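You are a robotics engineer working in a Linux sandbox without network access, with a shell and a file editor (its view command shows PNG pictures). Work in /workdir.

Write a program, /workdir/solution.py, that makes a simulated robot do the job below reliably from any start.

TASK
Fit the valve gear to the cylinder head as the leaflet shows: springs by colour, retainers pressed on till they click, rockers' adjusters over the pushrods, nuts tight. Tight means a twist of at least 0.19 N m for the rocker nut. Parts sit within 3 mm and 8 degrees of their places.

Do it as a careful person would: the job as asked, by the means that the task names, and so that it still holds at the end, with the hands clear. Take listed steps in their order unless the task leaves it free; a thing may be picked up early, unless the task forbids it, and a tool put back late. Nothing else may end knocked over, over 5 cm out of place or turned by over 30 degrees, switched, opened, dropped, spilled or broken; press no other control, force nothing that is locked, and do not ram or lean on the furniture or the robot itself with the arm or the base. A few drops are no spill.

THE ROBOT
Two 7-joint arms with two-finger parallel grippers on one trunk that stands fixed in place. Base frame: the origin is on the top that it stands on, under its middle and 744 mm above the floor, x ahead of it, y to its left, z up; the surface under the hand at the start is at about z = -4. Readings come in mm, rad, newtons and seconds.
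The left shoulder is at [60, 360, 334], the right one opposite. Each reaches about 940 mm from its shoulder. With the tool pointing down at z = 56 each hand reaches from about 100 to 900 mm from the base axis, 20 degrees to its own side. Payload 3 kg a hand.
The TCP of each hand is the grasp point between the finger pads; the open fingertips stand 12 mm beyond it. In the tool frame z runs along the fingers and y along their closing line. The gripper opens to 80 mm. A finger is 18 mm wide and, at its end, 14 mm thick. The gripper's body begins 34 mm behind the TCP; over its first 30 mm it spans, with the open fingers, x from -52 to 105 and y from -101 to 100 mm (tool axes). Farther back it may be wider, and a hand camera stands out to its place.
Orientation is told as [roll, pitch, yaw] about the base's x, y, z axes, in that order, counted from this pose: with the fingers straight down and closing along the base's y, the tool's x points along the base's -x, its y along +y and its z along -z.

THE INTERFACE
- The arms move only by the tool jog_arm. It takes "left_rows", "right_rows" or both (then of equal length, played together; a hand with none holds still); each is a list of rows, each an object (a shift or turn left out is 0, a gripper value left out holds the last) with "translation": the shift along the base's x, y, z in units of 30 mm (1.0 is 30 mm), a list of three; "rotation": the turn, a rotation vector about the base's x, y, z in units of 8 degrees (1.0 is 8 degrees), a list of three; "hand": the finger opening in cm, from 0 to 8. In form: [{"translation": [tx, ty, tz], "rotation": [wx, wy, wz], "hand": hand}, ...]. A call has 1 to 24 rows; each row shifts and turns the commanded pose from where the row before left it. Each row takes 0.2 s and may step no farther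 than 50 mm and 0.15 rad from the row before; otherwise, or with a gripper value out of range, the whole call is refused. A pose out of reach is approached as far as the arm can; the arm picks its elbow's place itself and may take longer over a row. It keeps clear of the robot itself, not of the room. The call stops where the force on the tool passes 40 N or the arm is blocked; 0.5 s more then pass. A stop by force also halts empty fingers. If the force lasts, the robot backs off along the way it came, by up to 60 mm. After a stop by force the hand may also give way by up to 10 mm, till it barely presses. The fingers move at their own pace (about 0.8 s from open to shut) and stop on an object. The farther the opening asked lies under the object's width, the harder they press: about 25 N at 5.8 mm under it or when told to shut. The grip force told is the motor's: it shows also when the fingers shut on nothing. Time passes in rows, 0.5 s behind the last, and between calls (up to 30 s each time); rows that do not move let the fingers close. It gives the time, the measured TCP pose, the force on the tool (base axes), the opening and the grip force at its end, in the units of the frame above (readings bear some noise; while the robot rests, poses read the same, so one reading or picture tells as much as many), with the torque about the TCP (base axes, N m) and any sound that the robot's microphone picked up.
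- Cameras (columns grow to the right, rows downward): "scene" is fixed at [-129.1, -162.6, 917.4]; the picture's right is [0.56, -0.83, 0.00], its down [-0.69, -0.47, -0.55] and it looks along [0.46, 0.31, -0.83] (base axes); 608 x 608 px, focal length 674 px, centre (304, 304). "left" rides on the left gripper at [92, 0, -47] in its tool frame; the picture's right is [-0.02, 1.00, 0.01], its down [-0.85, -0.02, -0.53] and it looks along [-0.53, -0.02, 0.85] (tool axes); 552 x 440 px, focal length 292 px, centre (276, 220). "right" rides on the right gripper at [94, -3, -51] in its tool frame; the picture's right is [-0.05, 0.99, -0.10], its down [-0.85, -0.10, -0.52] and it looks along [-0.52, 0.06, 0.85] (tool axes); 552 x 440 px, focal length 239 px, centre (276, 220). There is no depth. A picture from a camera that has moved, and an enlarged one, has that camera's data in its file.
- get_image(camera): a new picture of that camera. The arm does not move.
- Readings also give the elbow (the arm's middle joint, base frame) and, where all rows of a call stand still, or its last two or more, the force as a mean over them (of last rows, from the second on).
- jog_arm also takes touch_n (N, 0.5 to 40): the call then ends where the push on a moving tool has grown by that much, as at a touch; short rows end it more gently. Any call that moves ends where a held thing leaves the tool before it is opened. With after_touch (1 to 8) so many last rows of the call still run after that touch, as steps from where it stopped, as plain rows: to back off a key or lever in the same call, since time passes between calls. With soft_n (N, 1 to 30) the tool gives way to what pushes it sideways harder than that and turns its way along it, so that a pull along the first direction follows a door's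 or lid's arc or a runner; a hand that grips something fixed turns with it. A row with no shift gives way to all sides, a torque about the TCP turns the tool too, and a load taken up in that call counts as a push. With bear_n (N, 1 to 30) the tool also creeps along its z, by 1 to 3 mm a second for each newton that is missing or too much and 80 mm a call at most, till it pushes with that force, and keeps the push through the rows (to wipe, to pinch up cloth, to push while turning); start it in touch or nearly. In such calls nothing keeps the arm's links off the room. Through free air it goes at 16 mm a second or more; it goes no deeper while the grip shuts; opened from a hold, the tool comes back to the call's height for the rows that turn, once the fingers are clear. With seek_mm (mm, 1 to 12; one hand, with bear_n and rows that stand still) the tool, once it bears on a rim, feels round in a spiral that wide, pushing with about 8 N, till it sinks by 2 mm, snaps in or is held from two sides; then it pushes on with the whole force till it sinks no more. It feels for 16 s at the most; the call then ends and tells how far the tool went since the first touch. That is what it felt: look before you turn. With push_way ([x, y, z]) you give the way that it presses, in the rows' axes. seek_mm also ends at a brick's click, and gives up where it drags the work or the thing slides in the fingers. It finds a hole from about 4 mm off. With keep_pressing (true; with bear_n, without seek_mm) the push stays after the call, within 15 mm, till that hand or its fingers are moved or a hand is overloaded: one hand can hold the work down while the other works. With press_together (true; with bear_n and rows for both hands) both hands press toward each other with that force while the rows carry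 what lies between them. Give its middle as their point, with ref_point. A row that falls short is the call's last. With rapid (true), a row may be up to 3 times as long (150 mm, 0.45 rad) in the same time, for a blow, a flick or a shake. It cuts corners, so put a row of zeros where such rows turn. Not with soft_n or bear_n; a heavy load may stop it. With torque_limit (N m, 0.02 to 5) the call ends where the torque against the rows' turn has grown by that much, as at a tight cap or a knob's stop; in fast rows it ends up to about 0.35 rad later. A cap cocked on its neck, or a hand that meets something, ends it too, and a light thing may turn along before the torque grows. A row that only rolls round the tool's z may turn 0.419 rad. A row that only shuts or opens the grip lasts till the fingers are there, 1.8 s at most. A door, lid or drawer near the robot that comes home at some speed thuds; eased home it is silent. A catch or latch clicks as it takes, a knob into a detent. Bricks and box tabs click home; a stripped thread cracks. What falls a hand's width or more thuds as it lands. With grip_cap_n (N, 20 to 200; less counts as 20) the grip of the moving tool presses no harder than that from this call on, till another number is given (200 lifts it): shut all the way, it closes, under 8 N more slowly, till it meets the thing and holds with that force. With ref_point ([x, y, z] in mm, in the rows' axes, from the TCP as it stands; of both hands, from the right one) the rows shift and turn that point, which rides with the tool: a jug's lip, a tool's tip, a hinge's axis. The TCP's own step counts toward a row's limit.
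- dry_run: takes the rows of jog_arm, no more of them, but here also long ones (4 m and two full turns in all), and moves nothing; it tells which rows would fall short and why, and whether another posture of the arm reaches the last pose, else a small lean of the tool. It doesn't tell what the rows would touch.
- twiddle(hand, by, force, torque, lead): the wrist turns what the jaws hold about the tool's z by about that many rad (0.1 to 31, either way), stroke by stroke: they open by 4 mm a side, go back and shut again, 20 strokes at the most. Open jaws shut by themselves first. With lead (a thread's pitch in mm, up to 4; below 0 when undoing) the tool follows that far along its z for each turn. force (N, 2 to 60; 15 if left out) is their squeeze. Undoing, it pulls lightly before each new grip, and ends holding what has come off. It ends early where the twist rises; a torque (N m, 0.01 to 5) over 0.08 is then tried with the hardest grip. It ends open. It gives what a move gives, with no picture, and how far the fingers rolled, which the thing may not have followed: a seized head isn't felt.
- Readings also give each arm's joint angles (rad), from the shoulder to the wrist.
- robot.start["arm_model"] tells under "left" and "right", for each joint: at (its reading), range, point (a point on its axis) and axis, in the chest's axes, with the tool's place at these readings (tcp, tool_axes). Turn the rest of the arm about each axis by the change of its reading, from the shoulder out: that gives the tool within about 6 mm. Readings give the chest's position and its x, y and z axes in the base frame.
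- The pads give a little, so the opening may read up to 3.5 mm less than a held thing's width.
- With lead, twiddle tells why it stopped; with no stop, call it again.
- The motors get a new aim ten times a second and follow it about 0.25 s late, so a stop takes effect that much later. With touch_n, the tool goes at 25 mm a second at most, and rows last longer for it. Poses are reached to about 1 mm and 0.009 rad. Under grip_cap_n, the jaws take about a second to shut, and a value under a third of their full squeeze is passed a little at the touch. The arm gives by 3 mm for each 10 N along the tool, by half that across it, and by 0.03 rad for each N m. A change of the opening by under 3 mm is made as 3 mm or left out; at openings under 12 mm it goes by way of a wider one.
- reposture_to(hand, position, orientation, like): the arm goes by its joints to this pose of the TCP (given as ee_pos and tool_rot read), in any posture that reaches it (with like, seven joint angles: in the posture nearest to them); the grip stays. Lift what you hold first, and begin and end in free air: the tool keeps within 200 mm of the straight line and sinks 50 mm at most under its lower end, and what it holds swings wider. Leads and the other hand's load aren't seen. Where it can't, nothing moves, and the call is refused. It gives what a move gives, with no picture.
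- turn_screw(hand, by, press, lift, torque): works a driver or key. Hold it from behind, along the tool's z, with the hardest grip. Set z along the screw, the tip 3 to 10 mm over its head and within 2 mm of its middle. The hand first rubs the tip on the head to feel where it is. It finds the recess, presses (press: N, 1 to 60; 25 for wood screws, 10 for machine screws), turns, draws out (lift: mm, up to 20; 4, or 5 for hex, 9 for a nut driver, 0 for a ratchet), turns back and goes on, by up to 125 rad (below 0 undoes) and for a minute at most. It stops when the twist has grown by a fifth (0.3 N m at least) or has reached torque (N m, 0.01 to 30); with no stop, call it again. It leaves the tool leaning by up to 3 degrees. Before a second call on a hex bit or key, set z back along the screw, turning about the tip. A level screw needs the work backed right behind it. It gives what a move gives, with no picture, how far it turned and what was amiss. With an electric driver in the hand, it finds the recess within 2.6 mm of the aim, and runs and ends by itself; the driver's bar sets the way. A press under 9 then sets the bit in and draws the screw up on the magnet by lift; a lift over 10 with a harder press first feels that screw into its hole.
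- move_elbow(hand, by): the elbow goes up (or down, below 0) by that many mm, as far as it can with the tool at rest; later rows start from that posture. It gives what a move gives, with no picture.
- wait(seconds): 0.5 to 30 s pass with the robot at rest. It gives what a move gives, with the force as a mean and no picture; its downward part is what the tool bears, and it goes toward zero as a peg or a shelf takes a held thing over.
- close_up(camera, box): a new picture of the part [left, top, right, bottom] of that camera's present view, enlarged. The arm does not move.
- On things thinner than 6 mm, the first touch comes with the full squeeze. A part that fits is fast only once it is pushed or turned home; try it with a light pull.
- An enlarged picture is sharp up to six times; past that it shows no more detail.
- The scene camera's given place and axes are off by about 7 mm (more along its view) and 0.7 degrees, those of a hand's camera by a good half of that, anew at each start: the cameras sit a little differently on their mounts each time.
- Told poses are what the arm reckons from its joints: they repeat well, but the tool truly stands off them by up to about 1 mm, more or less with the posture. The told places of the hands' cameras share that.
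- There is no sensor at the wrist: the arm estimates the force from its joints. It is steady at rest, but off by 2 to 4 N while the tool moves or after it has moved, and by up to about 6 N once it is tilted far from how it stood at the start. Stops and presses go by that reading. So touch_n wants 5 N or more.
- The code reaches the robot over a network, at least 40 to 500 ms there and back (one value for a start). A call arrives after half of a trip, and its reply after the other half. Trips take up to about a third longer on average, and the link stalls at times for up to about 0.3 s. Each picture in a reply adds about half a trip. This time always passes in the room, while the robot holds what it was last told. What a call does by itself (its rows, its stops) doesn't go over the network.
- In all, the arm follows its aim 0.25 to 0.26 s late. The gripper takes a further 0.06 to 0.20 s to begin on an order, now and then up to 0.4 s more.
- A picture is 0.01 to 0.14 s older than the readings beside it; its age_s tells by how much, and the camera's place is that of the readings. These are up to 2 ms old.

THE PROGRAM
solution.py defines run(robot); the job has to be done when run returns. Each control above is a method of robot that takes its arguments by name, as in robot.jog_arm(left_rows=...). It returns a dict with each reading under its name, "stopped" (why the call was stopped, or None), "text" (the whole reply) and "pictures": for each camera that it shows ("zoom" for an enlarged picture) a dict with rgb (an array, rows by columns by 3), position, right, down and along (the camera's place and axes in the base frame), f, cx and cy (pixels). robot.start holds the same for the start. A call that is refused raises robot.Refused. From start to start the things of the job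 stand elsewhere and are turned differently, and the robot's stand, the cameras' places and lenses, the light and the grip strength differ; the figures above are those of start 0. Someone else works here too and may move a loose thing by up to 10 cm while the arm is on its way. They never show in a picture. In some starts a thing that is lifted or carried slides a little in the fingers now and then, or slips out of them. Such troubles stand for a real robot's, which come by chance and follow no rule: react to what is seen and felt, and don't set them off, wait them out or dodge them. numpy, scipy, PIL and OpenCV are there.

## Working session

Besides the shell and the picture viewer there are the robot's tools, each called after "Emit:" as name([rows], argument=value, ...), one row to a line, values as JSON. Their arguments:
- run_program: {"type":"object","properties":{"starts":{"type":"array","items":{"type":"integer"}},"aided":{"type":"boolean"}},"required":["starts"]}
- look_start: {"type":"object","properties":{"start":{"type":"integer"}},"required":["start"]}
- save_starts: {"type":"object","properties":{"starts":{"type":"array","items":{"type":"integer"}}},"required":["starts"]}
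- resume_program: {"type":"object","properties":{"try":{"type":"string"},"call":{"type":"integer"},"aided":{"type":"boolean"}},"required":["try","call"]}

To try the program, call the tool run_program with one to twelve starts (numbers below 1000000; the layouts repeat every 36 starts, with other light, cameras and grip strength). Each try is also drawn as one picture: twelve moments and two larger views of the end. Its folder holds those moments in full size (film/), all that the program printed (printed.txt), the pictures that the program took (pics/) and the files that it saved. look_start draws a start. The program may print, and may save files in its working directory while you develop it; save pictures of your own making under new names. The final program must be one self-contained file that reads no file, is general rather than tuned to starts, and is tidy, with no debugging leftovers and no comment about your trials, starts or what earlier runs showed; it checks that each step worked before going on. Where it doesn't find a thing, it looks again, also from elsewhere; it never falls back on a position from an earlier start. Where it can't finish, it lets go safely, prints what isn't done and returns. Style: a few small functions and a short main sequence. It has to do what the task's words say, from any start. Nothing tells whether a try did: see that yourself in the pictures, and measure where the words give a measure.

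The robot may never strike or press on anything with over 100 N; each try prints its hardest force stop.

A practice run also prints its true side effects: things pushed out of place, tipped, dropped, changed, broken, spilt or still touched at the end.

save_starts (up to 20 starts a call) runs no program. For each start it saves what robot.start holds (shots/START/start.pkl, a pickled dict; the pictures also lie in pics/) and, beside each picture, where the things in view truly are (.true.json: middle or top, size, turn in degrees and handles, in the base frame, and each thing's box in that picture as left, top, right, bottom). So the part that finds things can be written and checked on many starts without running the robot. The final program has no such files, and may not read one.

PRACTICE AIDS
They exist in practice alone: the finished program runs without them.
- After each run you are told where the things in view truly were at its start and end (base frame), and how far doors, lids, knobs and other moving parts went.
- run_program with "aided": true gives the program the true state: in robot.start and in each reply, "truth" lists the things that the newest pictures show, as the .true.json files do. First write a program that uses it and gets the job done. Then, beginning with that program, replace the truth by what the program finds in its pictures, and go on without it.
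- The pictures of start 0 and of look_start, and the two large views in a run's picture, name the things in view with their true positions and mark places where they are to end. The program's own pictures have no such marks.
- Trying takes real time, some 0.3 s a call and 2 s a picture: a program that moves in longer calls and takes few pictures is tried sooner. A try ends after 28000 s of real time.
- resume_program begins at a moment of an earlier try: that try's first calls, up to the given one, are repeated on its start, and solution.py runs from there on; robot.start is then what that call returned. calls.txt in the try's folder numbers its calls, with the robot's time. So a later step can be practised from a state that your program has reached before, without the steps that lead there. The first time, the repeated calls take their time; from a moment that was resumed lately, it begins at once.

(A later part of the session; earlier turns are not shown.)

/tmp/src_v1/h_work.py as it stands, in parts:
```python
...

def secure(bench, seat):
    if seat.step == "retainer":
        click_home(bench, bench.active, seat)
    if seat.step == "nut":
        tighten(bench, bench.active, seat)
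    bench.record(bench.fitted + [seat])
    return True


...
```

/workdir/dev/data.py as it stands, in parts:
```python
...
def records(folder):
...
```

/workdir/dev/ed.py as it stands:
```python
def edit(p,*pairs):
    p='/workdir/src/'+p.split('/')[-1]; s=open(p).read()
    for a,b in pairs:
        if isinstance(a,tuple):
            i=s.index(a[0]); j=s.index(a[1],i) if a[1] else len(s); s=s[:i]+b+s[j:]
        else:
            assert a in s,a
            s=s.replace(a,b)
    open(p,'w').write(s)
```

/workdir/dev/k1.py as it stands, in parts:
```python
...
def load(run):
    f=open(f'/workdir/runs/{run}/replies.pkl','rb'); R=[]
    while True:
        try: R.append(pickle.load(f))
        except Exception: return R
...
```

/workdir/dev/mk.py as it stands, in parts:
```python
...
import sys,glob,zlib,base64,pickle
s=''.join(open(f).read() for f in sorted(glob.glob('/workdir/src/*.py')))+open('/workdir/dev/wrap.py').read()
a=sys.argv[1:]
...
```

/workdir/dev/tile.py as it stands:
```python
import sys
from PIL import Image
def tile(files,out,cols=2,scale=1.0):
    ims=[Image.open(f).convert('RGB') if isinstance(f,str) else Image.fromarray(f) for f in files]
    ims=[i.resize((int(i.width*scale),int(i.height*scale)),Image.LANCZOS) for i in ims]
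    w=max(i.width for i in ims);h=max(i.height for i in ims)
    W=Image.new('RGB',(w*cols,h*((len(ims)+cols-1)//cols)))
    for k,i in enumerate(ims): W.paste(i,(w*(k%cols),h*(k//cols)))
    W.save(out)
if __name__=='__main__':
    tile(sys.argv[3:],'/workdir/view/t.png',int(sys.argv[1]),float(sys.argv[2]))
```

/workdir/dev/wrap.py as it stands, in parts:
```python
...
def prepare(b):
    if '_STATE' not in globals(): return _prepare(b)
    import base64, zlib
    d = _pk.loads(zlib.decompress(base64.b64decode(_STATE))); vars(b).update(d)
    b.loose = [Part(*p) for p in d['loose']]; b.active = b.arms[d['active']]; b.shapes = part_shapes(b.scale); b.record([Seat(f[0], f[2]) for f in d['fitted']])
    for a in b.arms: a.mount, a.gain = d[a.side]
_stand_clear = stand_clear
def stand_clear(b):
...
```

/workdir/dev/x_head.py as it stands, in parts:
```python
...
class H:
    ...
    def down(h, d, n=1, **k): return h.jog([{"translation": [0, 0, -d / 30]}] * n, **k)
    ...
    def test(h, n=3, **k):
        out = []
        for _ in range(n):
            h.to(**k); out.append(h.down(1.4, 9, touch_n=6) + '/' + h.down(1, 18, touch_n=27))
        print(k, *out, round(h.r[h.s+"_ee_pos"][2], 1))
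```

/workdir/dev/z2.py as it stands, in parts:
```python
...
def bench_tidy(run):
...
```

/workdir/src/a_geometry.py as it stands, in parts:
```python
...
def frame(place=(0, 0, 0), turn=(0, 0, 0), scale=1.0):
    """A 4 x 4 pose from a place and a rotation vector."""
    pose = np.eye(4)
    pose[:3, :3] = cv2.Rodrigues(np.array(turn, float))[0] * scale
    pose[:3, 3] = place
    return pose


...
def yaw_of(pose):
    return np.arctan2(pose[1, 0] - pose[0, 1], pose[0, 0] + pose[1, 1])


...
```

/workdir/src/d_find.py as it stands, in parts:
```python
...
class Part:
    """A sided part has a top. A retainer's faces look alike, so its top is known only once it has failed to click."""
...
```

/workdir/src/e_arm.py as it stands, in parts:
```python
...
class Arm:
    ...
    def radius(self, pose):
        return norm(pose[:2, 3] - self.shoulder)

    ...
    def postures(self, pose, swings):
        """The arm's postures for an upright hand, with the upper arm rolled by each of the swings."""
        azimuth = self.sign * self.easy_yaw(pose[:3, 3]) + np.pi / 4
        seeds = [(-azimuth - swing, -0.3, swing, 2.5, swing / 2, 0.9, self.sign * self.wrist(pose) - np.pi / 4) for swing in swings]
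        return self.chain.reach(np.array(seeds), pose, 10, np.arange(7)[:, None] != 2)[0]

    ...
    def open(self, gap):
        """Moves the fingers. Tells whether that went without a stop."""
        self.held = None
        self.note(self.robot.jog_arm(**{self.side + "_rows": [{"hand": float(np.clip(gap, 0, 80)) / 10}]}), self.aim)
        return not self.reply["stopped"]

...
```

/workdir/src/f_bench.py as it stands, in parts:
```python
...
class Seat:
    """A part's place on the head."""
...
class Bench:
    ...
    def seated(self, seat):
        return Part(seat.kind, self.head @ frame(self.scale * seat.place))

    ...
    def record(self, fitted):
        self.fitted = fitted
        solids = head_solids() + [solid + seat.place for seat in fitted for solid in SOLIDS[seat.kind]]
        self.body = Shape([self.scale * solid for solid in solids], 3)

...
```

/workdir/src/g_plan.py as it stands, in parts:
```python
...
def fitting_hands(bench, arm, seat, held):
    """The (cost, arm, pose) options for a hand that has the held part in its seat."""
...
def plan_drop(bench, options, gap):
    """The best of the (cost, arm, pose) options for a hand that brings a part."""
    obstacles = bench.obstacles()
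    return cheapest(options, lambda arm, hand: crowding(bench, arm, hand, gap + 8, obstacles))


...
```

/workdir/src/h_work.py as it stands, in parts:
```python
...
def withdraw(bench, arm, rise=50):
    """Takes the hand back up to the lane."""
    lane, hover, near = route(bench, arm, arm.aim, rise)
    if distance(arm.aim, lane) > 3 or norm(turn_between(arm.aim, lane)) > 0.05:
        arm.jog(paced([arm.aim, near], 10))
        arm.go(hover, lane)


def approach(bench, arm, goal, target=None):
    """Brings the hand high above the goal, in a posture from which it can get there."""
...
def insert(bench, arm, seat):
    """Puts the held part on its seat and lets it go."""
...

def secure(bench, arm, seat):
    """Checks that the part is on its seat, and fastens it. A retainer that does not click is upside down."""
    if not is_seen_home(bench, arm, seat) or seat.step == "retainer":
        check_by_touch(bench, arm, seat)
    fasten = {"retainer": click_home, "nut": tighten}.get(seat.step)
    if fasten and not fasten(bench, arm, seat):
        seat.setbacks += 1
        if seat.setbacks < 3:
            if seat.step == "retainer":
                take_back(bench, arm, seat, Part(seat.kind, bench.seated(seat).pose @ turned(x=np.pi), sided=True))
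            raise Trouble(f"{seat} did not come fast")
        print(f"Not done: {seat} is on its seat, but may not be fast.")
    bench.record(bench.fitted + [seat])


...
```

Emit:
resume_program(try="049_start105", call=327)

```text
start 105: the program ran to its end; ended at 958 s after 131 calls; force stops 14, the hardest at 77 N; side effects: head retainer1 is still touched; picture: runs/054_start105/film.png
truly, at the start (base frame, mm): cylinder head middle [305.0, -106.0, 62.0], turned -87.0 degrees; red valve spring middle [288.0, 99.0, 20.0], turned 13.0 degrees; pushrod middle [398.0, 61.0, 42.0], turned -91.0 degrees; rocker arm middle [520.0, -349.0, 4.0], turned -101.0 degrees; blue valve spring middle [282.0, 216.0, 20.0], turned -77.0 degrees; pushrod middle [388.0, 112.0, 42.0], turned 82.0 degrees; rocker arm middle [220.0, -384.0, 2.0], turned -17.0 degrees; blue valve spring middle [320.0, 72.0, 20.0], turned -117.0 degrees; pushrod middle [379.0, 162.0, 42.0], turned 3.0 degrees; rocker arm middle [383.0, -419.0, 14.0], turned 80.0 degrees; red valve spring middle [288.0, 167.0, 20.0], turned -64.0 degrees; pushrod middle [369.0, 212.0, 42.0], turned 84.0 degrees; rocker arm middle [471.0, -443.0, 14.0], turned 134.0 degrees; spring retainer middle [99.0, 185.0, -5.0], turned 110.0 degrees; rocker nut middle [239.0, -272.0, 12.0], turned -170.0 degrees; spring retainer middle [223.0, 164.0, 7.0], turned 74.0 degrees
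truly, at the end (base frame, mm): cylinder head middle [306.0, -105.0, 62.0], turned -87.0 degrees; red valve spring middle [267.0, -27.0, 67.0], turned 34.0 degrees; pushrod middle [398.0, 61.0, 42.0], turned -91.0 degrees; rocker arm middle [520.0, -349.0, 4.0], turned -101.0 degrees; blue valve spring middle [273.0, -133.0, 67.0], turned 168.0 degrees; pushrod middle [388.0, 112.0, 42.0], turned 82.0 degrees; rocker arm middle [220.0, -384.0, 2.0], turned -17.0 degrees; blue valve spring middle [270.0, -80.0, 67.0], turned -141.0 degrees; pushrod middle [379.0, 162.0, 42.0], turned 3.0 degrees; red valve spring middle [275.0, -186.0, 67.0], turned -38.0 degrees; pushrod middle [369.0, 212.0, 42.0], turned 84.0 degrees; spring retainer middle [99.0, 185.0, -5.0], turned 110.0 degrees; rocker nut middle [239.0, -272.0, 12.0], turned -170.0 degrees; spring retainer middle [273.0, -133.0, 89.0], turned -26.0 degrees; spring retainer middle [270.0, -80.0, 89.0], turned 93.0 degrees; rocker nut middle [296.0, -455.0, 12.0], turned -143.0 degrees
[0.129, -0.199, 0.833, 2.986, 0.489, 0.325, 0.166]
{} ./63s ./. ./. 106.4
{'gap': 10} 77/. 40/. 40/. 106.3
{'gap': 16} 40/. ./. 40/. 106.4
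{'gap': 19} 40/. ./. 40/. 106.2
{'gap': 21} 40/. ./. ./. 106.2
{'gap': 13.4, 'yaw': 0.13} ./. ./. ./. 106.1
{'gap': 13.4, 'yaw': 0.26} ./. 45/. ./. 106.4
{'gap': 13.4, 'yaw': -0.4} ./. ./. 48/. 105.9
{'tilt': (0.04, 0)} ./. ./. ./. 106.7
{'tilt': (0, 0.04)} ./. ./. ./. 106.4
{'tilt': (0, -0.1)} ./. ./. ./. 106.9
[-0.295, -0.956, 1.426, 2.899, 1.269, 1.0, -0.332]
{} ./. ./. ./. 106.1
[0.248, -0.347, 0.719, 2.985, 0.503, 0.475, 0.164]
{} 60/. 48/. 40/. 106.2
```

```bash
cd /workdir; cat > dev/z5.py <<'E'
from data import *
import re,os
rows=[]
for d in sorted(glob.glob('/workdir/runs/0[34]*')):
    f=d.split('/')[-1]
    if not os.path.exists(d+'/replies.pkl') or f[:3] in('030',): continue
    R=records(f); seen=set()
    for (n0,_,_,o0),(n,name,k,o) in zip(R,R[1:]):
        if name!='jog_arm' or 'text' not in o: continue
        h='left' if 'left_rows' in k else 'right'; m=re.findall(r'limit at (\d+)',o['text']); p=o[h+'_ee_pos']; q=np.array(o[h+'_joint angles'])
        if o['stopped'] and p[2]>70 and (k.get('touch_n') or m):
            key=(round(p[0]/8),round(p[1]/8),round(p[2]/8),h,int(m[0])>80 if m else 0)
            if k.get('touch_n') and not (m and key in seen): rows.append((q[3],bool(m),o[h+'_grasp_force']<3,k['touch_n']))
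            if m and key not in seen: seen.add(key); print(f,n,h[0],m[0],{a:int(b) for a,b in k.items() if 'rows' not in a},p,q[1:6],o[h+'_finger_gap'],o.get('heard',''))
print(R[0][3]['arm_model']['right']['range'])
A=np.array(rows,float)
for lo,hi in((0,2),(2,2.4),(2.4,2.7),(2.7,2.85),(2.85,2.95),(2.95,3.2)):
    s=A[(A[:,0]>lo)&(A[:,0]<=hi)]; print(lo,hi,[(int(t[:,1].sum()),len(t)) for t in (s[s[:,2]==0],s[(s[:,2]==1)&(s[:,3]<10)],s[(s[:,2]==1)&(s[:,3]>20)])])
E
python3 dev/z5.py; grep -n "def ranked_postures" -B2 -A32 src/g_plan.py
```

```text
031_start36 813 l 59 {'touch_n': 6} [299.0, 124.6, 105.0] [-0.1   0.75  2.92  0.23  0.29] 18.3 
031_start48 213 l 117 {'bear_n': 22} [298.6, 139.2, 105.8] [-0.43  1.49  2.88  0.99  0.52] 13.4 snap
034_start44 831 l 40 {'bear_n': 22} [301.5, 122.9, 153.9] [-0.29  0.48  2.91  0.27  0.51] 13.5 
034_start44 920 l 55 {'bear_n': 22} [297.1, 66.3, 153.7] [-0.17  0.49  2.79  0.16  0.5 ] 13.0 
034_start44 1482 r 55 {'bear_n': 26} [296.3, 10.0, 153.5] [ 0.01  0.45  2.6  -0.01  0.53] 13.0 
034_start48 909 l 46 {'bear_n': 24} [331.6, 137.4, 138.3] [-0.19  0.44  2.88  0.19  0.44] 13.3 
034_start48 1058 l 40 {'touch_n': 6} [332.0, 139.4, 138.5] [-0.2   0.56  2.88  0.25  0.45] 13.3 
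034_start48 1243 l 40 {'touch_n': 6} [330.7, 33.0, 138.2] [ 0.02  0.47  2.65 -0.02  0.48] 13.3 
035_start39 702 r 43 {} [306.3, 84.2, 143.2] [ 0.31  0.87  2.36 -0.41  0.62] 12.6 
035_start46 748 l 40 {'torque_limit': 0} [263.0, 111.9, 148.0] [-0.35  0.62  2.96  0.42  0.51] 13.0 
035_start46 766 l 40 {'torque_limit': 0} [262.8, 111.6, 148.1] [-0.35  0.64  2.96  0.43  0.51] 13.0 
035_start46 1102 l 40 {'torque_limit': 0} [266.3, 3.0, 148.2] [-0.05  0.67  2.69  0.07  0.5 ] 13.0 
035_start49 677 l 47 {'torque_limit': 0} [270.9, 68.3, 140.0] [-0.18  0.61  2.85  0.24  0.46] 13.1 
035_start69 384 l 41 {} [299.8, -26.6, 139.3] [ 0.1   0.53  2.55 -0.1   0.51] 13.4 
035_start69 560 r 50 {} [306.6, -133.1, 139.4] [-0.22 -0.04  2.93 -0.02  0.43] 12.6 
037_start53 1917 r 40 {'touch_n': 6} [319.0, -140.9, 143.4] [-0.23 -0.33  2.91 -0.18  0.46] 13.4 
038_start50 835 r 58 {'touch_n': 35} [253.8, 71.3, 109.5] [ 0.2   0.08  2.49 -0.04  0.45] 12.5 
039_start53 192 r 40 {'touch_n': 27} [269.1, -107.4, 111.0] [-0.17 -0.84  2.94 -0.38  0.34] 13.2 
039_start53 256 r 40 {'touch_n': 6} [268.4, -108.4, 111.3] [-0.13  0.07  2.96  0.03  0.31] 13.4 
041_start41 172 l 43 {'touch_n': 6} [312.6, 154.8, 95.5] [-0.06  0.04  2.95  0.04  0.27] 24.6 
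044_start39 914 l 42 {'torque_limit': 0} [261.0, 103.5, 142.9] [-0.3   0.57  2.95  0.35  0.48] 16.8 
044_start52 1094 l 40 {'torque_limit': 0} [322.0, 14.1, 131.4] [ 0.07  0.63  2.62 -0.04  0.48] 16.1 
044_start53 366 l 40 {'touch_n': 6} [311.4, -256.2, 110.9] [ 0.63 -0.    1.75 -0.    0.76] 12.6 
044_start65 674 r 97 {'bear_n': 9, 'seek_mm': 3} [308.8, -69.4, 104.8] [ 0.03 -0.1   2.78  0.01  0.34] 19.1 
046_start40 655 r 40 {'touch_n': 6} [292.6, 97.4, 110.5] [ 0.28 -0.05  2.37 -0.1   0.46] 19.1 
046_start46 1721 l 43 {'touch_n': 6} [265.0, 3.5, 116.2] [ 0.05  0.1   2.71 -0.18  0.36] 20.6 
046_start56 1071 r 40 {'touch_n': 6} [301.0, -110.1, 135.7] [-0.17 -0.07  2.89 -0.03  0.42] 16.1 
[[-2.86234, 2.86234], [-1.72788, 1.72788], [-2.86234, 2.86234], [0.10472, 3.03687], [-2.86234, 2.86234], [-0.57596, 3.12414], [-3.64774, 2.07694]]
0 2 [(0, 50), (1, 67), (0, 25)]
2 2.4 [(1, 154), (0, 99), (0, 48)]
2.4 2.7 [(0, 131), (1, 125), (1, 87)]
2.7 2.85 [(1, 100), (0, 101), (0, 18)]
2.85 2.95 [(2, 98), (3, 77), (1, 9)]
2.95 3.2 [(0, 64), (1, 52), (0, 12)]
161-
162-
163:def ranked_postures(bench, arm, goal, obstacles):
164-    """The (cost, posture) choices in which the arm can set out from the lane to the goal, the best first."""
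165-    path, swings = route(bench, arm, goal) + [goal], np.array([0, 0.7, -0.7, 1.4, -1.4])
166-    steps, misses = [arm.postures(path[0], swings)], []
167-    for pose in paced(path, 40):
168-        postures, miss = arm.chain.reach(steps[-1], pose)
169-        steps, misses = steps + [postures], misses + [miss]
170-    postures, other = np.vstack(steps), next(other for other in bench.arms if other is not arm)
171-    balls = arm.chain.balls(postures)
172-    spare = np.min([300 * np.minimum(postures - arm.chain.low, arm.chain.high - postures).min(1),
173-                    norm(balls[:, :3, None] - balls[:, None, 7:], axis=3).min((1, 2)) - 127,
174-                    norm(balls[:, 3:, None] - other.chain.balls(other.at_rest)[0], axis=3).min((1, 2)) - 148,
175-                    obstacles.query(balls[:, 3:9], distance_upper_bound=120)[0].min(1) - 58,
176-                    balls[..., 2].min(1) - bench.board - 60], 0).reshape(-1, len(swings)).min(0)
177-    costs = np.where((spare > 3) & (np.max(misses, 0) < 1), 25 / abs(spare) + 1.5 * abs(swings), np.inf)
178-    return [(costs[n], steps[0][n]) for n in np.argsort(costs)]
179-
180-
181-def crowding(bench, arm, goal, gap, obstacles):
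182-    """A cost that grows as the arm, on its way to the goal, comes near other things or the ends of its joints.
183-    The last bit of the way is felt, so as a last resort the hand's roomy boxes may graze something there."""
184-    room = clearance(bench, goal, gap, obstacles.data)
185-    if room < -3:
186-        return np.inf
187-    lane, hover, near = route(bench, arm, goal)
188-    passed = [blend(near, hover, share) for share in (0.2, 0.45, 0.7)] + [blend(hover, lane, n / 3) for n in range(4)]
189-    way = min(clearance(bench, pose, gap, obstacles.data) for pose in passed)
190-    if way <= 1:
191-        return np.inf
192-    cost = 15 / min(room, way) if room > 1 else 90 - 30 * room
193-    return cost + np.sqrt((hand_distances(goal, gap, bench.cloths) < 3).sum()) + ranked_postures(bench, arm, goal, obstacles)[0][0]
194-
195-
```

```bash
cd /workdir; cat dev/x_head.py > solution.py; cat >> solution.py <<'E'
def run(robot):
    h = H(robot, "right")
    for n in range(3):
        h.test(1, tilt=(0, -0.1), d=(6, 0, 0)); print(h.r["right_joint angles"])
E
```

```text
(no output)
```

Emit:
resume_program(try="049_start105", call=327)

```text
start 105: the program ran to its end; ended at 717 s after 9 calls; force stops 1, the hardest at 83 N; side effects: head retainer1 is still touched; picture: runs/055_start105/film.png
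truly, at the start (base frame, mm): cylinder head middle [305.0, -106.0, 62.0], turned -87.0 degrees; red valve spring middle [288.0, 99.0, 20.0], turned 13.0 degrees; pushrod middle [398.0, 61.0, 42.0], turned -91.0 degrees; rocker arm middle [520.0, -349.0, 4.0], turned -101.0 degrees; blue valve spring middle [282.0, 216.0, 20.0], turned -77.0 degrees; pushrod middle [388.0, 112.0, 42.0], turned 82.0 degrees; rocker arm middle [220.0, -384.0, 2.0], turned -17.0 degrees; blue valve spring middle [320.0, 72.0, 20.0], turned -117.0 degrees; pushrod middle [379.0, 162.0, 42.0], turned 3.0 degrees; rocker arm middle [383.0, -419.0, 14.0], turned 80.0 degrees; red valve spring middle [288.0, 167.0, 20.0], turned -64.0 degrees; pushrod middle [369.0, 212.0, 42.0], turned 84.0 degrees; rocker arm middle [471.0, -443.0, 14.0], turned 134.0 degrees; spring retainer middle [99.0, 185.0, -5.0], turned 110.0 degrees; rocker nut middle [239.0, -272.0, 12.0], turned -170.0 degrees; spring retainer middle [223.0, 164.0, 7.0], turned 74.0 degrees
truly, at the end (base frame, mm): cylinder head middle [305.0, -106.0, 62.0], turned -87.0 degrees; red valve spring middle [267.0, -28.0, 67.0], turned 35.0 degrees; pushrod middle [398.0, 61.0, 42.0], turned -91.0 degrees; rocker arm middle [520.0, -349.0, 4.0], turned -101.0 degrees; blue valve spring middle [272.0, -134.0, 67.0], turned 168.0 degrees; pushrod middle [388.0, 112.0, 42.0], turned 82.0 degrees; rocker arm middle [220.0, -384.0, 2.0], turned -17.0 degrees; blue valve spring middle [269.0, -81.0, 67.0], turned -141.0 degrees; pushrod middle [379.0, 162.0, 42.0], turned 3.0 degrees; red valve spring middle [274.0, -187.0, 67.0], turned -38.0 degrees; pushrod middle [369.0, 212.0, 42.0], turned 84.0 degrees; rocker arm middle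 [471.0, -443.0, 14.0], turned 134.0 degrees; spring retainer middle [99.0, 185.0, -5.0], turned 110.0 degrees; rocker nut middle [239.0, -272.0, 12.0], turned -170.0 degrees; spring retainer middle [272.0, -134.0, 89.0], turned -25.0 degrees; spring retainer middle [269.0, -81.0, 89.0], turned 93.0 degrees
{'tilt': (0, -0.1), 'd': (6, 0, 0)} ./83s 106.8
[0.108, -0.183, 0.876, 3.014, 0.464, 0.195, 0.208]
{'tilt': (0, -0.1), 'd': (6, 0, 0)} ./. 106.8
[0.106, -0.183, 0.885, 3.019, 0.457, 0.178, 0.22]
{'tilt': (0, -0.1), 'd': (6, 0, 0)} ./. 106.9
[0.115, -0.185, 0.874, 3.021, 0.463, 0.183, 0.213]
```

```bash
cd /workdir; sed -i 's/tilt=(0, -0.1), d=(6, 0, 0)/tilt=(0, 0.1), d=(-6, 0, 0)/' solution.py
```

```text
(no output)
```

Emit:
resume_program(try="049_start105", call=327)

```text
start 105: the program ran to its end; ended at 718 s after 9 calls; force stops 2, the hardest at 113 N; side effects: head retainer1 is still touched; picture: runs/056_start105/film.png
truly, at the start (base frame, mm): cylinder head middle [305.0, -106.0, 62.0], turned -87.0 degrees; red valve spring middle [288.0, 99.0, 20.0], turned 13.0 degrees; pushrod middle [398.0, 61.0, 42.0], turned -91.0 degrees; rocker arm middle [520.0, -349.0, 4.0], turned -101.0 degrees; blue valve spring middle [282.0, 216.0, 20.0], turned -77.0 degrees; pushrod middle [388.0, 112.0, 42.0], turned 82.0 degrees; rocker arm middle [220.0, -384.0, 2.0], turned -17.0 degrees; blue valve spring middle [320.0, 72.0, 20.0], turned -117.0 degrees; pushrod middle [379.0, 162.0, 42.0], turned 3.0 degrees; rocker arm middle [383.0, -419.0, 14.0], turned 80.0 degrees; red valve spring middle [288.0, 167.0, 20.0], turned -64.0 degrees; pushrod middle [369.0, 212.0, 42.0], turned 84.0 degrees; rocker arm middle [471.0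, -443.0, 14.0], turned 134.0 degrees; spring retainer middle [99.0, 185.0, -5.0], turned 110.0 degrees; rocker nut middle [239.0, -272.0, 12.0], turned -170.0 degrees; spring retainer middle [223.0, 164.0, 7.0], turned 74.0 degrees
truly, at the end (base frame, mm): cylinder head middle [305.0, -106.0, 62.0], turned -87.0 degrees; red valve spring middle [266.0, -28.0, 67.0], turned 34.0 degrees; pushrod middle [398.0, 61.0, 42.0], turned -91.0 degrees; rocker arm middle [520.0, -349.0, 4.0], turned -101.0 degrees; blue valve spring middle [272.0, -134.0, 67.0], turned 168.0 degrees; pushrod middle [388.0, 112.0, 42.0], turned 82.0 degrees; rocker arm middle [220.0, -384.0, 2.0], turned -17.0 degrees; blue valve spring middle [269.0, -81.0, 67.0], turned -141.0 degrees; pushrod middle [379.0, 162.0, 42.0], turned 3.0 degrees; red valve spring middle [274.0, -187.0, 67.0], turned -38.0 degrees; pushrod middle [369.0, 212.0, 42.0], turned 84.0 degrees; spring retainer middle [99.0, 185.0, -5.0], turned 110.0 degrees; rocker nut middle [239.0, -272.0, 12.0], turned -170.0 degrees; spring retainer middle [272.0, -134.0, 89.0], turned -25.0 degrees; spring retainer middle [269.0, -81.0, 89.0], turned 93.0 degrees; rocker nut middle [296.0, -455.0, 12.0], turned -143.0 degrees
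{'tilt': (0, 0.1), 'd': (-6, 0, 0)} ./113s 107.0
[0.115, -0.194, 0.808, 2.948, 0.457, 0.447, 0.162]
{'tilt': (0, 0.1), 'd': (-6, 0, 0)} 40/. 107.0
[0.113, -0.192, 0.812, 2.946, 0.447, 0.454, 0.171]
{'tilt': (0, 0.1), 'd': (-6, 0, 0)} ./. 106.8
[0.113, -0.194, 0.806, 2.948, 0.447, 0.454, 0.169]
```

```bash
cd /workdir; sed -n '/^def route/,/^def ranked_postures/p' src/g_plan.py; sed -n 196,320p src/g_plan.py; grep -n "def fitting_hands" -A16 src/g_plan.py
```

```text
def route(bench, arm, goal, rise=30):
    """The poses by which a hand comes to a goal: in the lane, high above the goal and just above it."""
    hover = arm.pushed_out(shifted(z=bench.lane - goal[2, 3]) @ goal, 305)
    lane = arm.pushed_out(frame((min(hover[0, 3], 380), hover[1, 3], bench.lane), yaw_of(goal) * UP))
    return [arm.drawn_in(lane), hover, arm.above(goal, min(rise, bench.lane - goal[2, 3]))]


def gripper_boxes(gap):
    """The low and high corners of boxes round the gripper's half at +y: finger, body, plug, camera and wrist."""
    g = gap / 2
    return np.array([[(-9, g, -12), (9, g + 14, 35)], [(-10, g + 4, 6), (10, g + 20, 35)],
                     [(-11, g + 4, 15), (11, g + 26, 35)], [(-21, -101, 34), (21, 101, 110)],
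                     [(21, -17, 43), (52, 17, 110)], [(-108, -22, 33), (-21, 22, 110)],
                     [(-55, -39, 110), (55, 39, 290)], [(-39, -55, 110), (39, 55, 290)]])


def hand_distances(hand, gap, points):
    """How far each nearby point lies outside the hand's boxes; below zero, inside."""
    local = apply(inv(hand), points)
    local[:, 1] = abs(local[:, 1])
    local = local[(abs(local - (-30, 0, 130)) < (115, 130, 175)).all(1)]
    beyond = np.array([np.maximum(low - local, local - high) for low, high in gripper_boxes(gap)])
    return (norm(np.maximum(beyond, 0), axis=2) + np.minimum(beyond.max(2), 0)).min(0)


def clearance(bench, hand, gap, points):
    """How far the hand stays from the points, and all of it but the fingers from the table."""
    lowest = apply(hand, np.vstack([box(*corners.T.ravel()) for corners in gripper_boxes(gap)[3:]]))[:, 2].min()
    return min(hand_distances(hand, gap, points).min(initial=30), lowest - bench.floor_under(hand))


def ranked_postures(bench, arm, goal, obstacles):
def free_stroke(bench, arm, hand):
    """How far the hand can turn clockwise from this pose."""
    def is_free(angle):
        return hand_distances(hand @ turned(z=-angle), 36, bench.leaflet).min(initial=30) > 8

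    return max(itertools.takewhile(is_free, np.arange(0, arm.wrist(hand) + 2.4, 0.2)), default=0)


def fitting_hands(bench, arm, seat, held):
    """The (cost, arm, pose) options for a hand that has the held part in its seat."""
    for angle in [0] if seat.step == "rocker" else np.arange(24) * np.pi / 12:
        hand = bench.seated(seat).pose @ turned(z=angle) @ inv(held.pose)
        if seat.step == "nut":
            cost = 12 / (free_stroke(bench, arm, hand) + 0.01)
        else:
            cost = 1 + hand[:3, 0] @ bench.head[:3, :3] @ seat.place / 100 + hand[:3, 0] @ bench.head[:3, 1] * seat.place[1] / 60
        yield max(cost, 0) + arm.strain(hand), arm, hand


def plan_drop(bench, options, gap):
    """The best of the (cost, arm, pose) options for a hand that brings a part."""
    obstacles = bench.obstacles()
    return cheapest(options, lambda arm, hand: crowding(bench, arm, hand, gap + 8, obstacles))


def rate_seat(bench, seat):
    """Notes how hard it is for each arm to fit the part, for each way round that it can hold a rocker."""
    for arm, angle in itertools.product(bench.arms, (np.pi / 2, -np.pi / 2) if seat.step == "rocker" else [0]):
        held = Part(seat.kind, frame(-(HOLD[seat.kind] * bench.scale + 12) * UP, -angle * UP))
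        options = fitting_hands(bench, arm, seat, held) if arm.radius(bench.seated(seat).pose) > 308 else []
        seat.costs[arm, angle] = plan_drop(bench, options, np.ptp(bench.shapes[seat.kind].corners[:, 0]))[0]


def fitting_cost(arm, seat, held):
    angle = -np.copysign(np.pi / 2, held.pose[1, 0]) * (seat.step == "rocker")
    return seat.costs.get((arm, angle), np.inf) + 25 * held.lean if is_ready(held) else np.inf


def handover_cost(seat):
    return REGRIP + min(seat.costs.values(), default=0)


def pick_options(bench, seat, parts):
    for part in parts:
        for grip in grips(bench, part):
            pitches = resting_pitch(grip.held), np.arcsin(-grip.hand[2, 0])
            indirect = handover_cost(seat) + min(release(bench, grip.held, pitch)[0] for pitch in pitches)
            for arm in bench.arms:
                cost = grip.cost + arm.strain(grip.hand) + (arm is not bench.active) + 10 * max(SURE - part.merit, 0)
                cost += min(fitting_cost(arm, seat, grip.held), indirect)
                yield from ((cost + 9 / margin, arm, grip.hand, grip.width + margin, grip) for margin in (6, 12))


def plan_pick(bench, seat, parts):
    """The cost, the arm, its pose, the opening and the grip with which to take one of the parts for this seat."""
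    obstacles = {part: bench.obstacles(part) for part in parts if part.kind == seat.kind}
    return cheapest(pick_options(bench, seat, obstacles),
                    lambda arm, hand, gap, grip: crowding(bench, arm, hand, gap, obstacles[grip.part]))


def drag_options(bench, seat, part, obstacles):
    """The (cost, arm, pose, shift, part) options for shut fingertips that rest on a part and draw it into the open."""
    others, points = copy.copy(bench), bench.points(part)
    others.loose = [other for other in bench.loose if other is not part]
    top = np.r_[part.place[:2], points[norm((points - part.place)[:, :2], axis=1) < 12, 2].max()]
    for shift in (30 * turned(z=angle)[:3, 0] for angle in np.arange(10) * np.pi / 5):
        room = [obstacles.query(points + share * shift)[0].min() for share in np.linspace(0, 1, 7)]
        if min(room[1:]) > min(room[0], 5):
            after = min(plan_pick(others, seat, [part.at(frame(shift) @ part.pose)])[0], 150 - room[-1])
            for arm, yaw, pitch, lead in itertools.product(bench.arms, np.arange(24) * np.pi / 12, PITCHES[::2], (0, 0.2)):
                hand = frame(top + lead * shift, yaw * UP) @ turned(y=pitch) @ shifted(x=-9 * np.sign(pitch), z=12)
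                yield after + 5 * abs(pitch) + 10 * lead + arm.strain(hand), arm, hand, frame(shift), part


def plan_drag(bench, seat, parts):
    """The best way to draw a well seen part for this seat aside. One that stands tall would tip instead."""
    obstacles = {part: bench.obstacles(part) for part in parts
                 if part.kind == seat.kind and len(part.views) > 1 and np.ptp(bench.points(part)[:, 2]) < 31 * bench.scale}
    return cheapest((option for part in obstacles for option in drag_options(bench, seat, part, obstacles[part])),
                    lambda arm, hand, shift, part: max(crowding(bench, arm, pose, 0, obstacles[part]) for pose in (hand, shift @ hand)))


def hemmed_in(bench, seats):
    """The loose parts that will be much harder to take once these seats are filled, each with a seat of its kind."""
    later = copy.copy(bench)
    later.record(bench.fitted + seats)
    for part in bench.loose:
        seat = Seat(part.kind, 0)
        if seat.step != seats[0].step and distance(part.pose, bench.head) < 240:
            cost = plan_pick(later, seat, [part])[0]
            if cost > REGRIP + 8 and cost > plan_pick(bench, seat, [part])[0] + 8:
                yield seat, part


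def free_spots(bench, seat, held):
    """Roomy places on the mat, with their costs."""
    spots = bench.bare[cKDTree(bench.bare).query_ball_point(bench.bare, 25, return_length=True) > 53]
    spots = spots[np.unique((spots / 25).round(), axis=0, return_index=True)[1]]
    room = cKDTree(np.vstack([bench.obstacles().data, bench.cloths])[:, :2]).query(spots[:, :2])[0]
    room -= norm((bench.points(held) - held.place)[:, :2], axis=1).max()
    return [(120 / free + 3 * sum(norm(spot - used) < 50 for used in seat.rests), spot) for free, spot in zip(room, spots) if free > 5]


def onward_cost(bench, seat, spot, yaw):
    """How hard it is to bring a part that stands at this spot to its seat."""
    def strain(arm, angle):
        return arm.strain(frame(spot + 20 * UP, (yaw + angle if angle else arm.easy_yaw(spot)) * UP))

    return min((cost + 3 * strain(*way) + 2 * (way[0] is not bench.active) for way, cost in seat.costs.items()), default=0)


def resting_hands(bench, arm, seat):
    """The (cost, arm, pose) options for a hand that stands the held part on the mat."""
    yaw = np.arctan2(-arm.held.pose[0, 1], arm.held.pose[1, 1])
    stands = [(cost + onward_cost(bench, seat, spot, yaw + angle) + arm.strain(frame(spot, angle * UP)), frame(spot, angle * UP))
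              for cost, spot in free_spots(bench, seat, arm.held) for angle in np.arange(12) * np.pi / 6]
    for pitch in {*PITCHES, resting_pitch(arm.held)}:
        risk, hand = release(bench, arm.held, pitch)
        for cost, stand in heapq.nsmallest(250, stands, key=lambda option: option[0]):
            yield cost + risk + arm.strain(stand @ hand), arm, stand @ hand


204:def fitting_hands(bench, arm, seat, held):
205-    """The (cost, arm, pose) options for a hand that has the held part in its seat."""
206-    for angle in [0] if seat.step == "rocker" else np.arange(24) * np.pi / 12:
207-        hand = bench.seated(seat).pose @ turned(z=angle) @ inv(held.pose)
208-        if seat.step == "nut":
209-            cost = 12 / (free_stroke(bench, arm, hand) + 0.01)
210-        else:
211-            cost = 1 + hand[:3, 0] @ bench.head[:3, :3] @ seat.place / 100 + hand[:3, 0] @ bench.head[:3, 1] * seat.place[1] / 60
212-        yield max(cost, 0) + arm.strain(hand), arm, hand
213-
214-
215-def plan_drop(bench, options, gap):
216-    """The best of the (cost, arm, pose) options for a hand that brings a part."""
217-    obstacles = bench.obstacles()
218-    return cheapest(options, lambda arm, hand: crowding(bench, arm, hand, gap + 8, obstacles))
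219-
220-
```

```bash
cd /workdir/dev; python3 - <<'E'
from ed import edit
edit('g_plan.py',("""def rate_seat(bench, seat):
""","""def plan_fit(bench, arm, seat, angle=0):
    \"\"\"The best way for an arm to bring a part that it holds upright, and turned by the angle, to its seat.\"\"\"
    held = Part(seat.kind, frame(-(HOLD[seat.kind] * bench.scale + 12) * UP, -angle * UP))
    options = fitting_hands(bench, arm, seat, held) if arm.radius(bench.seated(seat).pose) > 308 else []
    return plan_drop(bench, options, np.ptp(bench.shapes[seat.kind].corners[:, 0]))


def rate_seat(bench, seat):
"""),("""        held = Part(seat.kind, frame(-(HOLD[seat.kind] * bench.scale + 12) * UP, -angle * UP))
        options = fitting_hands(bench, arm, seat, held) if arm.radius(bench.seated(seat).pose) > 308 else []
        seat.costs[arm, angle] = plan_drop(bench, options, np.ptp(bench.shapes[seat.kind].corners[:, 0]))[0]
""","""        seat.costs[arm, angle] = plan_fit(bench, arm, seat, angle)[0]
"""))
edit('h_work.py',("""def secure(bench, arm, seat):
    \"\"\"Checks that the part is on its seat, and fastens it. A retainer that does not click is upside down.\"\"\"
""","""def pressing_arm(bench, seat):
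    \"\"\"Has an arm over the seat that reaches out to it. A folded one would strike hard when the retainer snaps in.\"\"\"
    near, far = sorted(bench.arms, key=lambda arm: arm.radius(bench.seated(seat).pose))
    if bench.active is near and near.radius(bench.seated(seat).pose) < 385:
        cost, *way = plan_fit(bench, far, seat)
        if cost < np.inf:
            withdraw(bench, near)
            seat.yaw = yaw_of(way[1])
            approach(bench, *way)
            far.failures.pop()
    return bench.active


def secure(bench, seat):
    \"\"\"Checks that the part is on its seat, and fastens it. A retainer that does not click is upside down.\"\"\"
    arm = pressing_arm(bench, seat) if seat.step == "retainer" else bench.active
"""),("        secure(bench, arm, seat)\n","        secure(bench, seat)\n"))
E
cd ..; grep -n "clicked" src/*.py; grep -n "def cheapest" -A18 src/g_plan.py
```

```text
src/e_arm.py:60:        self.sure, self.clicked, self.failures = False, False, []
src/e_arm.py:142:        self.clicked |= any(sound in reply.get("heard", "") for sound in ("snap", "click"))
src/h_work.py:249:    arm.sure = arm.clicked = False
src/h_work.py:316:    """Presses the retainer down with the fingertips. Tells whether it has clicked."""
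src/h_work.py:318:        if not arm.clicked:
src/h_work.py:320:            log('pressed', arm.pose[2, 3] - over_seat(bench, seat, 4.5 * bench.scale)[2, 3], arm.clicked)  # dev
src/h_work.py:321:    return arm.clicked
24:def cheapest(options, surcharge):
25-    """The best of the (cost, ...) options, or an endless cost alone. The surcharge is reckoned only where it matters."""
26-    heap = [(cost, n, False, option) for n, (cost, *option) in enumerate(options)]
27-    heapq.heapify(heap)
28-    while heap and heap[0][0] < np.inf:
29-        cost, n, complete, option = heapq.heappop(heap)
30-        if complete:
31-            return cost, *option
32-        heapq.heappush(heap, (cost + surcharge(*option), n, True, option))
33-    return np.inf,
34-
35-
36-def chosen(plan):
37-    log('ranked', round(plan[0], 1))  # dev
38-    if plan[0] == np.inf:
39-        raise Trouble("no free way was found")
40-    return plan[1:]
41-
42-
```

```bash
cd /workdir/dev; python3 - <<'E'
from ed import edit
edit('h_work.py',("""    if bench.active is near and near.radius(bench.seated(seat).pose) < 385:
""","""    if bench.active is near and not near.clicked and near.radius(bench.seated(seat).pose) < 385:
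"""),("""            seat.yaw = yaw_of(way[1])
""","""            seat.yaw, far.clicked = yaw_of(way[1]), False
"""))
import pickle
d=pickle.load(open('/workdir/runs/049_start105/tcal.pkl','rb'))
d['loose']=[p for p in d['loose'] if 'spring' not in p[0] and (p[0]!='retainer' or p[1][0,3]<110)]
d['fitted']=[(c,'spring',n) for n,c in enumerate(d['colours'])]+[('retainer','retainer',n) for n in (0,1)]; d.update(active=1,call=327,counted=19)
pickle.dump(d,open('/workdir/runs/049_start105/state_retainer3.pkl','wb'))
E
cd ..; python3 dev/mk.py 049_start105 retainer3 "(seat.step,seat.station)==('retainer',2) and not setattr(seat,'yaw',0.32)"; echo "def stand_clear(b): pass" >> solution.py
```

```text
call 327
LINT name nut_yaw
LINT global grind_tight nut_yaw
LINT global tighten nut_yaw
```

Emit:
resume_program(try="049_start105", call=327)

```text
start 105: the program ran to its end; ended at 748 s after 9 calls; force stops 1, the hardest at 40 N; side effects: none; picture: runs/057_start105/film.png
truly, at the start (base frame, mm): cylinder head middle [305.0, -106.0, 62.0], turned -87.0 degrees; red valve spring middle [288.0, 99.0, 20.0], turned 13.0 degrees; pushrod middle [398.0, 61.0, 42.0], turned -91.0 degrees; rocker arm middle [520.0, -349.0, 4.0], turned -101.0 degrees; blue valve spring middle [282.0, 216.0, 20.0], turned -77.0 degrees; pushrod middle [388.0, 112.0, 42.0], turned 82.0 degrees; rocker arm middle [220.0, -384.0, 2.0], turned -17.0 degrees; blue valve spring middle [320.0, 72.0, 20.0], turned -117.0 degrees; pushrod middle [379.0, 162.0, 42.0], turned 3.0 degrees; rocker arm middle [383.0, -419.0, 14.0], turned 80.0 degrees; red valve spring middle [288.0, 167.0, 20.0], turned -64.0 degrees; pushrod middle [369.0, 212.0, 42.0], turned 84.0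 degrees; rocker arm middle [471.0, -443.0, 14.0], turned 134.0 degrees; spring retainer middle [99.0, 185.0, -5.0], turned 110.0 degrees; rocker nut middle [239.0, -272.0, 12.0], turned -170.0 degrees; spring retainer middle [223.0, 164.0, 7.0], turned 74.0 degrees
truly, at the end (base frame, mm): cylinder head middle [305.0, -106.0, 62.0], turned -87.0 degrees; red valve spring middle [266.0, -28.0, 67.0], turned 34.0 degrees; pushrod middle [398.0, 61.0, 42.0], turned -91.0 degrees; rocker arm middle [520.0, -349.0, 4.0], turned -101.0 degrees; blue valve spring middle [272.0, -134.0, 67.0], turned 168.0 degrees; pushrod middle [388.0, 112.0, 42.0], turned 82.0 degrees; rocker arm middle [220.0, -384.0, 2.0], turned -17.0 degrees; blue valve spring middle [269.0, -81.0, 67.0], turned -141.0 degrees; pushrod middle [379.0, 162.0, 42.0], turned 3.0 degrees; red valve spring middle [274.0, -187.0, 67.0], turned -38.0 degrees; pushrod middle [369.0, 212.0, 42.0], turned 84.0 degrees; rocker arm middle [471.0, -443.0, 14.0], turned 134.0 degrees; spring retainer middle [99.0, 185.0, -5.0], turned 110.0 degrees; rocker nut middle [239.0, -272.0, 12.0], turned -170.0 degrees; spring retainer middle [272.0, -134.0, 89.0], turned -25.0 degrees; rocker nut middle [306.0, -344.0, 12.0], turned 121.0 degrees
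```

```bash
cd /workdir; cut -c1-250 runs/057_start105/log.txt | tail -16
```

```text
  #1 jog r t=702.1  [272.0, -134.5, 156.9] [0.005, 0.0, 0.32] F[0.8, 0.5, -1.2] Tz-0.18 g13.4/0.0
  #2 jog r t=703.4  [279.2, -126.8, 202.5] [0.005, 0.0, 0.32] F[-0.4, 0.4, -0.7] Tz-0.11 g13.4/0.0
===== retainer 3 call 2 t 703.4
  #3 jog r t=734.8  [271.8, -134.4, 159.4] [-0.005, -0.002, 0.32] F[-0.1, 1.0, 0.5] Tz-0.17 g13.4/0.1
  #4 get_image r
head [ 303.61 -105.28   49.33] -1.5167 0.5
confirm retainer 3 [-0.72 -0.52  3.  ] [-0.02  0.    1.  ] 0.59
  #5 jog r t=737.4  [273.0, -133.5, 126.8] [-0.005, -0.002, 0.321] F[0.6, -0.7, -0.4] Tz0.02 g13.4/0.2
  #6 jog r t=741.5 {'touch_n': 6} [272.8, -133.3, 107.1] [-0.004, -0.002, 0.32] F[-1.1, 0.5, 2.7] Tz-0.01 g13.4/0.5 stopped in row 16 (right hand): the force on the tool changed by as much as was asked; the commanded pose now lies on the row's line, 
top [0.41 0.28 1.82]
  #7 jog r t=744.0 {'touch_n': 27} [272.5, -133.0, 105.9] [-0.004, -0.002, 0.321] F[-0.3, 1.4, 3.2] Tz-0.13 g13.1/0.0 heard: snap stops so far: 1, the hardest at 40 N stopped in row 9 (right hand): the force on the tool passed its limit at 40 N (the 
pressed 0.615394121020131 True
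  #8 jog r t=746.3  [272.9, -132.9, 155.4] [-0.004, -0.002, 0.32] F[-0.5, 0.6, 0.5] Tz-0.14 g13.4/0.1 stops so far: 1, the hardest at 40 N
  #9 jog r t=747.6  [278.4, -126.5, 202.4] [-0.005, -0.002, 0.321] F[-1.0, 0.3, -0.1] Tz-0.13 g13.4/0.0 stops so far: 1, the hardest at 40 N
cpu 80.751390903
```

```bash
cd /workdir; cat > dev/z4.py <<'E'
from z3 import *
b=bench_tidy('049_start105'); d=pickle.load(open('runs/049_start105/state_retainer3.pkl','rb')); b.loose=[Part(*p) for p in d['loose']]; b.record([Seat(f[0],f[2]) for f in d['fitted']])
for n in (2,3):
  seat=Seat('retainer',n)
  for a in b.arms:
    t0=time.time(); pl=plan_fit(b,a,seat); print(n,a.side,a.radius(b.seated(seat).pose),pl[0],time.time()-t0)
E
export OMP_NUM_THREADS=1 OPENBLAS_NUM_THREADS=1; python3 dev/z4.py; head -5 runs/057_start105/log.txt | cut -c1-200; grep -n "def pressing_arm" -A12 solution.py
```

```text
2 left 537.8521926690914 4.219620022202953 0.2285902500152588
2 right 309.60090866205246 6.568797623310202 0.20412731170654297
3 left 588.0522982890968 4.469845214499418 0.21187210083007812
3 right 275.59070106875424 inf 0.016666889190673828
  #1 jog r t=702.1  [272.0, -134.5, 156.9] [0.005, 0.0, 0.32] F[0.8, 0.5, -1.2] Tz-0.18 g13.4/0.0
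  #2 jog r t=703.4  [279.2, -126.8, 202.5] [0.005, 0.0, 0.32] F[-0.4, 0.4, -0.7] Tz-0.11 g13.4/0.0
===== retainer 3 call 2 t 703.4
  #3 jog r t=734.8  [271.8, -134.4, 159.4] [-0.005, -0.002, 0.32] F[-0.1, 1.0, 0.5] Tz-0.17 g13.4/0.1
  #4 get_image r
1780:def pressing_arm(bench, seat):
1781-    """Has an arm over the seat that reaches out to it. A folded one would strike hard when the retainer snaps in."""
1782-    near, far = sorted(bench.arms, key=lambda arm: arm.radius(bench.seated(seat).pose))
1783-    if bench.active is near and not near.clicked and near.radius(bench.seated(seat).pose) < 385:
1784-        cost, *way = plan_fit(bench, far, seat)
1785-        if cost < np.inf:
1786-            withdraw(bench, near)
1787-            seat.yaw, far.clicked = yaw_of(way[1]), False
1788-            approach(bench, *way)
1789-            far.failures.pop()
1790-    return bench.active
1791-
1792-
```

```bash
cd /workdir; python3 -c "
import sys; sys.path.insert(0,'dev')
from data import *
s=records('057_start105')[0][3]; m=s['arm_model']['left']; print(m['at'],s['left_joint angles'],m['tcp'],s['left_ee_pos'],s['chest position']); print(np.array(m['tool_axes']), s['left_tool_rot'])
s=pickle.load(open('shots/105/start.pkl','rb')); m=s['arm_model']['left']; print(m['at'],s['left_joint angles'],m['tcp'],s['left_ee_pos'],s['left_tool_rot']); print(np.array(m['tool_axes']))"
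```

```text
[0.63233, 0.06126, 0.11432, 1.89874, -0.00768, 1.18211, 0.74892] [0.108, -0.682, -1.014, 2.494, -0.635, 1.136, -0.284] [484.0, -30.2, 34.3] [290.2, 709.9, 299.7] [-0.2, 0.1, 333.8]
[[-1.  0. -0.]
 [ 0.  1.  0.]
 [ 0.  0. -1.]] [0.005, -0.002, 0.204]
[0.63233, 0.06126, 0.11432, 1.89874, -0.00768, 1.18211, 0.74892] [0.632, 0.061, 0.113, 1.899, -0.007, 1.182, 0.749] [484.0, -30.2, 34.3] [484.1, -30.3, 368.3] [0.0, 0.0, 0.0]
[[-1.  0. -0.]
 [ 0.  1.  0.]
 [ 0.  0. -1.]]
```

```bash
cd /workdir; python3 - <<'E'
s=open('dev/wrap.py').read()
s=s.replace("    for a in b.arms: a.mount, a.gain = d[a.side]\n","    for a in b.arms:\n        a.mount, a.gain = d[a.side]; st = a.robot.start\n        a.chain.tool = frame(np.add(st['arm_model'][a.side]['tcp'], st['chest position'])); a.at_rest = a.postures(a.parked, [-1.15])\n")
open('dev/wrap.py','w').write(s)
E
python3 dev/mk.py 049_start105 retainer3 "(seat.step,seat.station)==('retainer',2) and not setattr(seat,'yaw',0.32)" >/dev/null; echo "def stand_clear(b): pass
def make_way(b, s): return True" >> solution.py
```

```text
(no output)
```

Emit:
resume_program(try="049_start105", call=327)

```text
start 105: the program ran to its end; ended at 743 s after 19 calls; force stops 0; side effects: head retainer1 is still touched; picture: runs/058_start105/film.png
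truly, at the start (base frame, mm): cylinder head middle [305.0, -106.0, 62.0], turned -87.0 degrees; red valve spring middle [288.0, 99.0, 20.0], turned 13.0 degrees; pushrod middle [398.0, 61.0, 42.0], turned -91.0 degrees; rocker arm middle [520.0, -349.0, 4.0], turned -101.0 degrees; blue valve spring middle [282.0, 216.0, 20.0], turned -77.0 degrees; pushrod middle [388.0, 112.0, 42.0], turned 82.0 degrees; rocker arm middle [220.0, -384.0, 2.0], turned -17.0 degrees; blue valve spring middle [320.0, 72.0, 20.0], turned -117.0 degrees; pushrod middle [379.0, 162.0, 42.0], turned 3.0 degrees; rocker arm middle [383.0, -419.0, 14.0], turned 80.0 degrees; red valve spring middle [288.0, 167.0, 20.0], turned -64.0 degrees; pushrod middle [369.0, 212.0, 42.0], turned 84.0 degrees; rocker arm middle [471.0, -443.0, 14.0], turned 134.0 degrees; spring retainer middle [99.0, 185.0, -5.0], turned 110.0 degrees; rocker nut middle [239.0, -272.0, 12.0], turned -170.0 degrees; spring retainer middle [223.0, 164.0, 7.0], turned 74.0 degrees
truly, at the end (base frame, mm): cylinder head middle [305.0, -106.0, 62.0], turned -87.0 degrees; red valve spring middle [266.0, -28.0, 67.0], turned 34.0 degrees; pushrod middle [398.0, 61.0, 42.0], turned -91.0 degrees; rocker arm middle [520.0, -349.0, 4.0], turned -101.0 degrees; blue valve spring middle [272.0, -134.0, 67.0], turned 168.0 degrees; pushrod middle [388.0, 112.0, 42.0], turned 82.0 degrees; rocker arm middle [220.0, -384.0, 2.0], turned -17.0 degrees; blue valve spring middle [269.0, -81.0, 67.0], turned -141.0 degrees; rocker arm middle [383.0, -419.0, 14.0], turned 80.0 degrees; red valve spring middle [274.0, -187.0, 67.0], turned -38.0 degrees; pushrod middle [369.0, 212.0, 42.0], turned 84.0 degrees; rocker arm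 middle [471.0, -443.0, 14.0], turned 134.0 degrees; spring retainer middle [99.0, 185.0, -5.0], turned 110.0 degrees; rocker nut middle [239.0, -272.0, 12.0], turned -170.0 degrees; spring retainer middle [272.0, -134.0, 89.0], turned -25.0 degrees; rocker nut middle [306.0, -344.0, 12.0], turned 121.0 degrees
```

```bash
cd /workdir; cut -c1-250 runs/058_start105/log.txt | tail -9
```

```text
  #16 get_image l
head [ 303.18 -105.88   49.22] -1.5185 0.5
confirm retainer 3 [-0.71  0.47  2.92] [-0.02 -0.01  1.  ] 0.55
  #17 jog l t=734.7  [271.7, -133.8, 126.7] [-0.002, 0.0, -0.206] F[1.9, -0.6, 1.0] Tz0.23 g12.5/0.0
  #18 jog l t=739.0 {'touch_n': 6} [271.9, -134.2, 107.0] [0.0, 0.0, -0.208] F[1.7, 0.6, 0.9] Tz0.13 g12.5/0.1 stopped in row 17 (left hand): the force on the tool changed by as much as was asked; the commanded pose now lies on the row's line, as far
top [-0.01 -0.07  1.83]
  #19 jog l t=742.8 {'touch_n': 27} [271.9, -134.5, 106.1] [0.0, 0.0, -0.208] F[0.6, 1.4, 2.0] Tz0.09 g12.5/0.0 heard: snap stopped in row 14 (left hand): the force on the tool changed by as much as was asked; the commanded pose now lies on the row's
pressed 0.9310625411259679 True
cpu 1.686249698
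```

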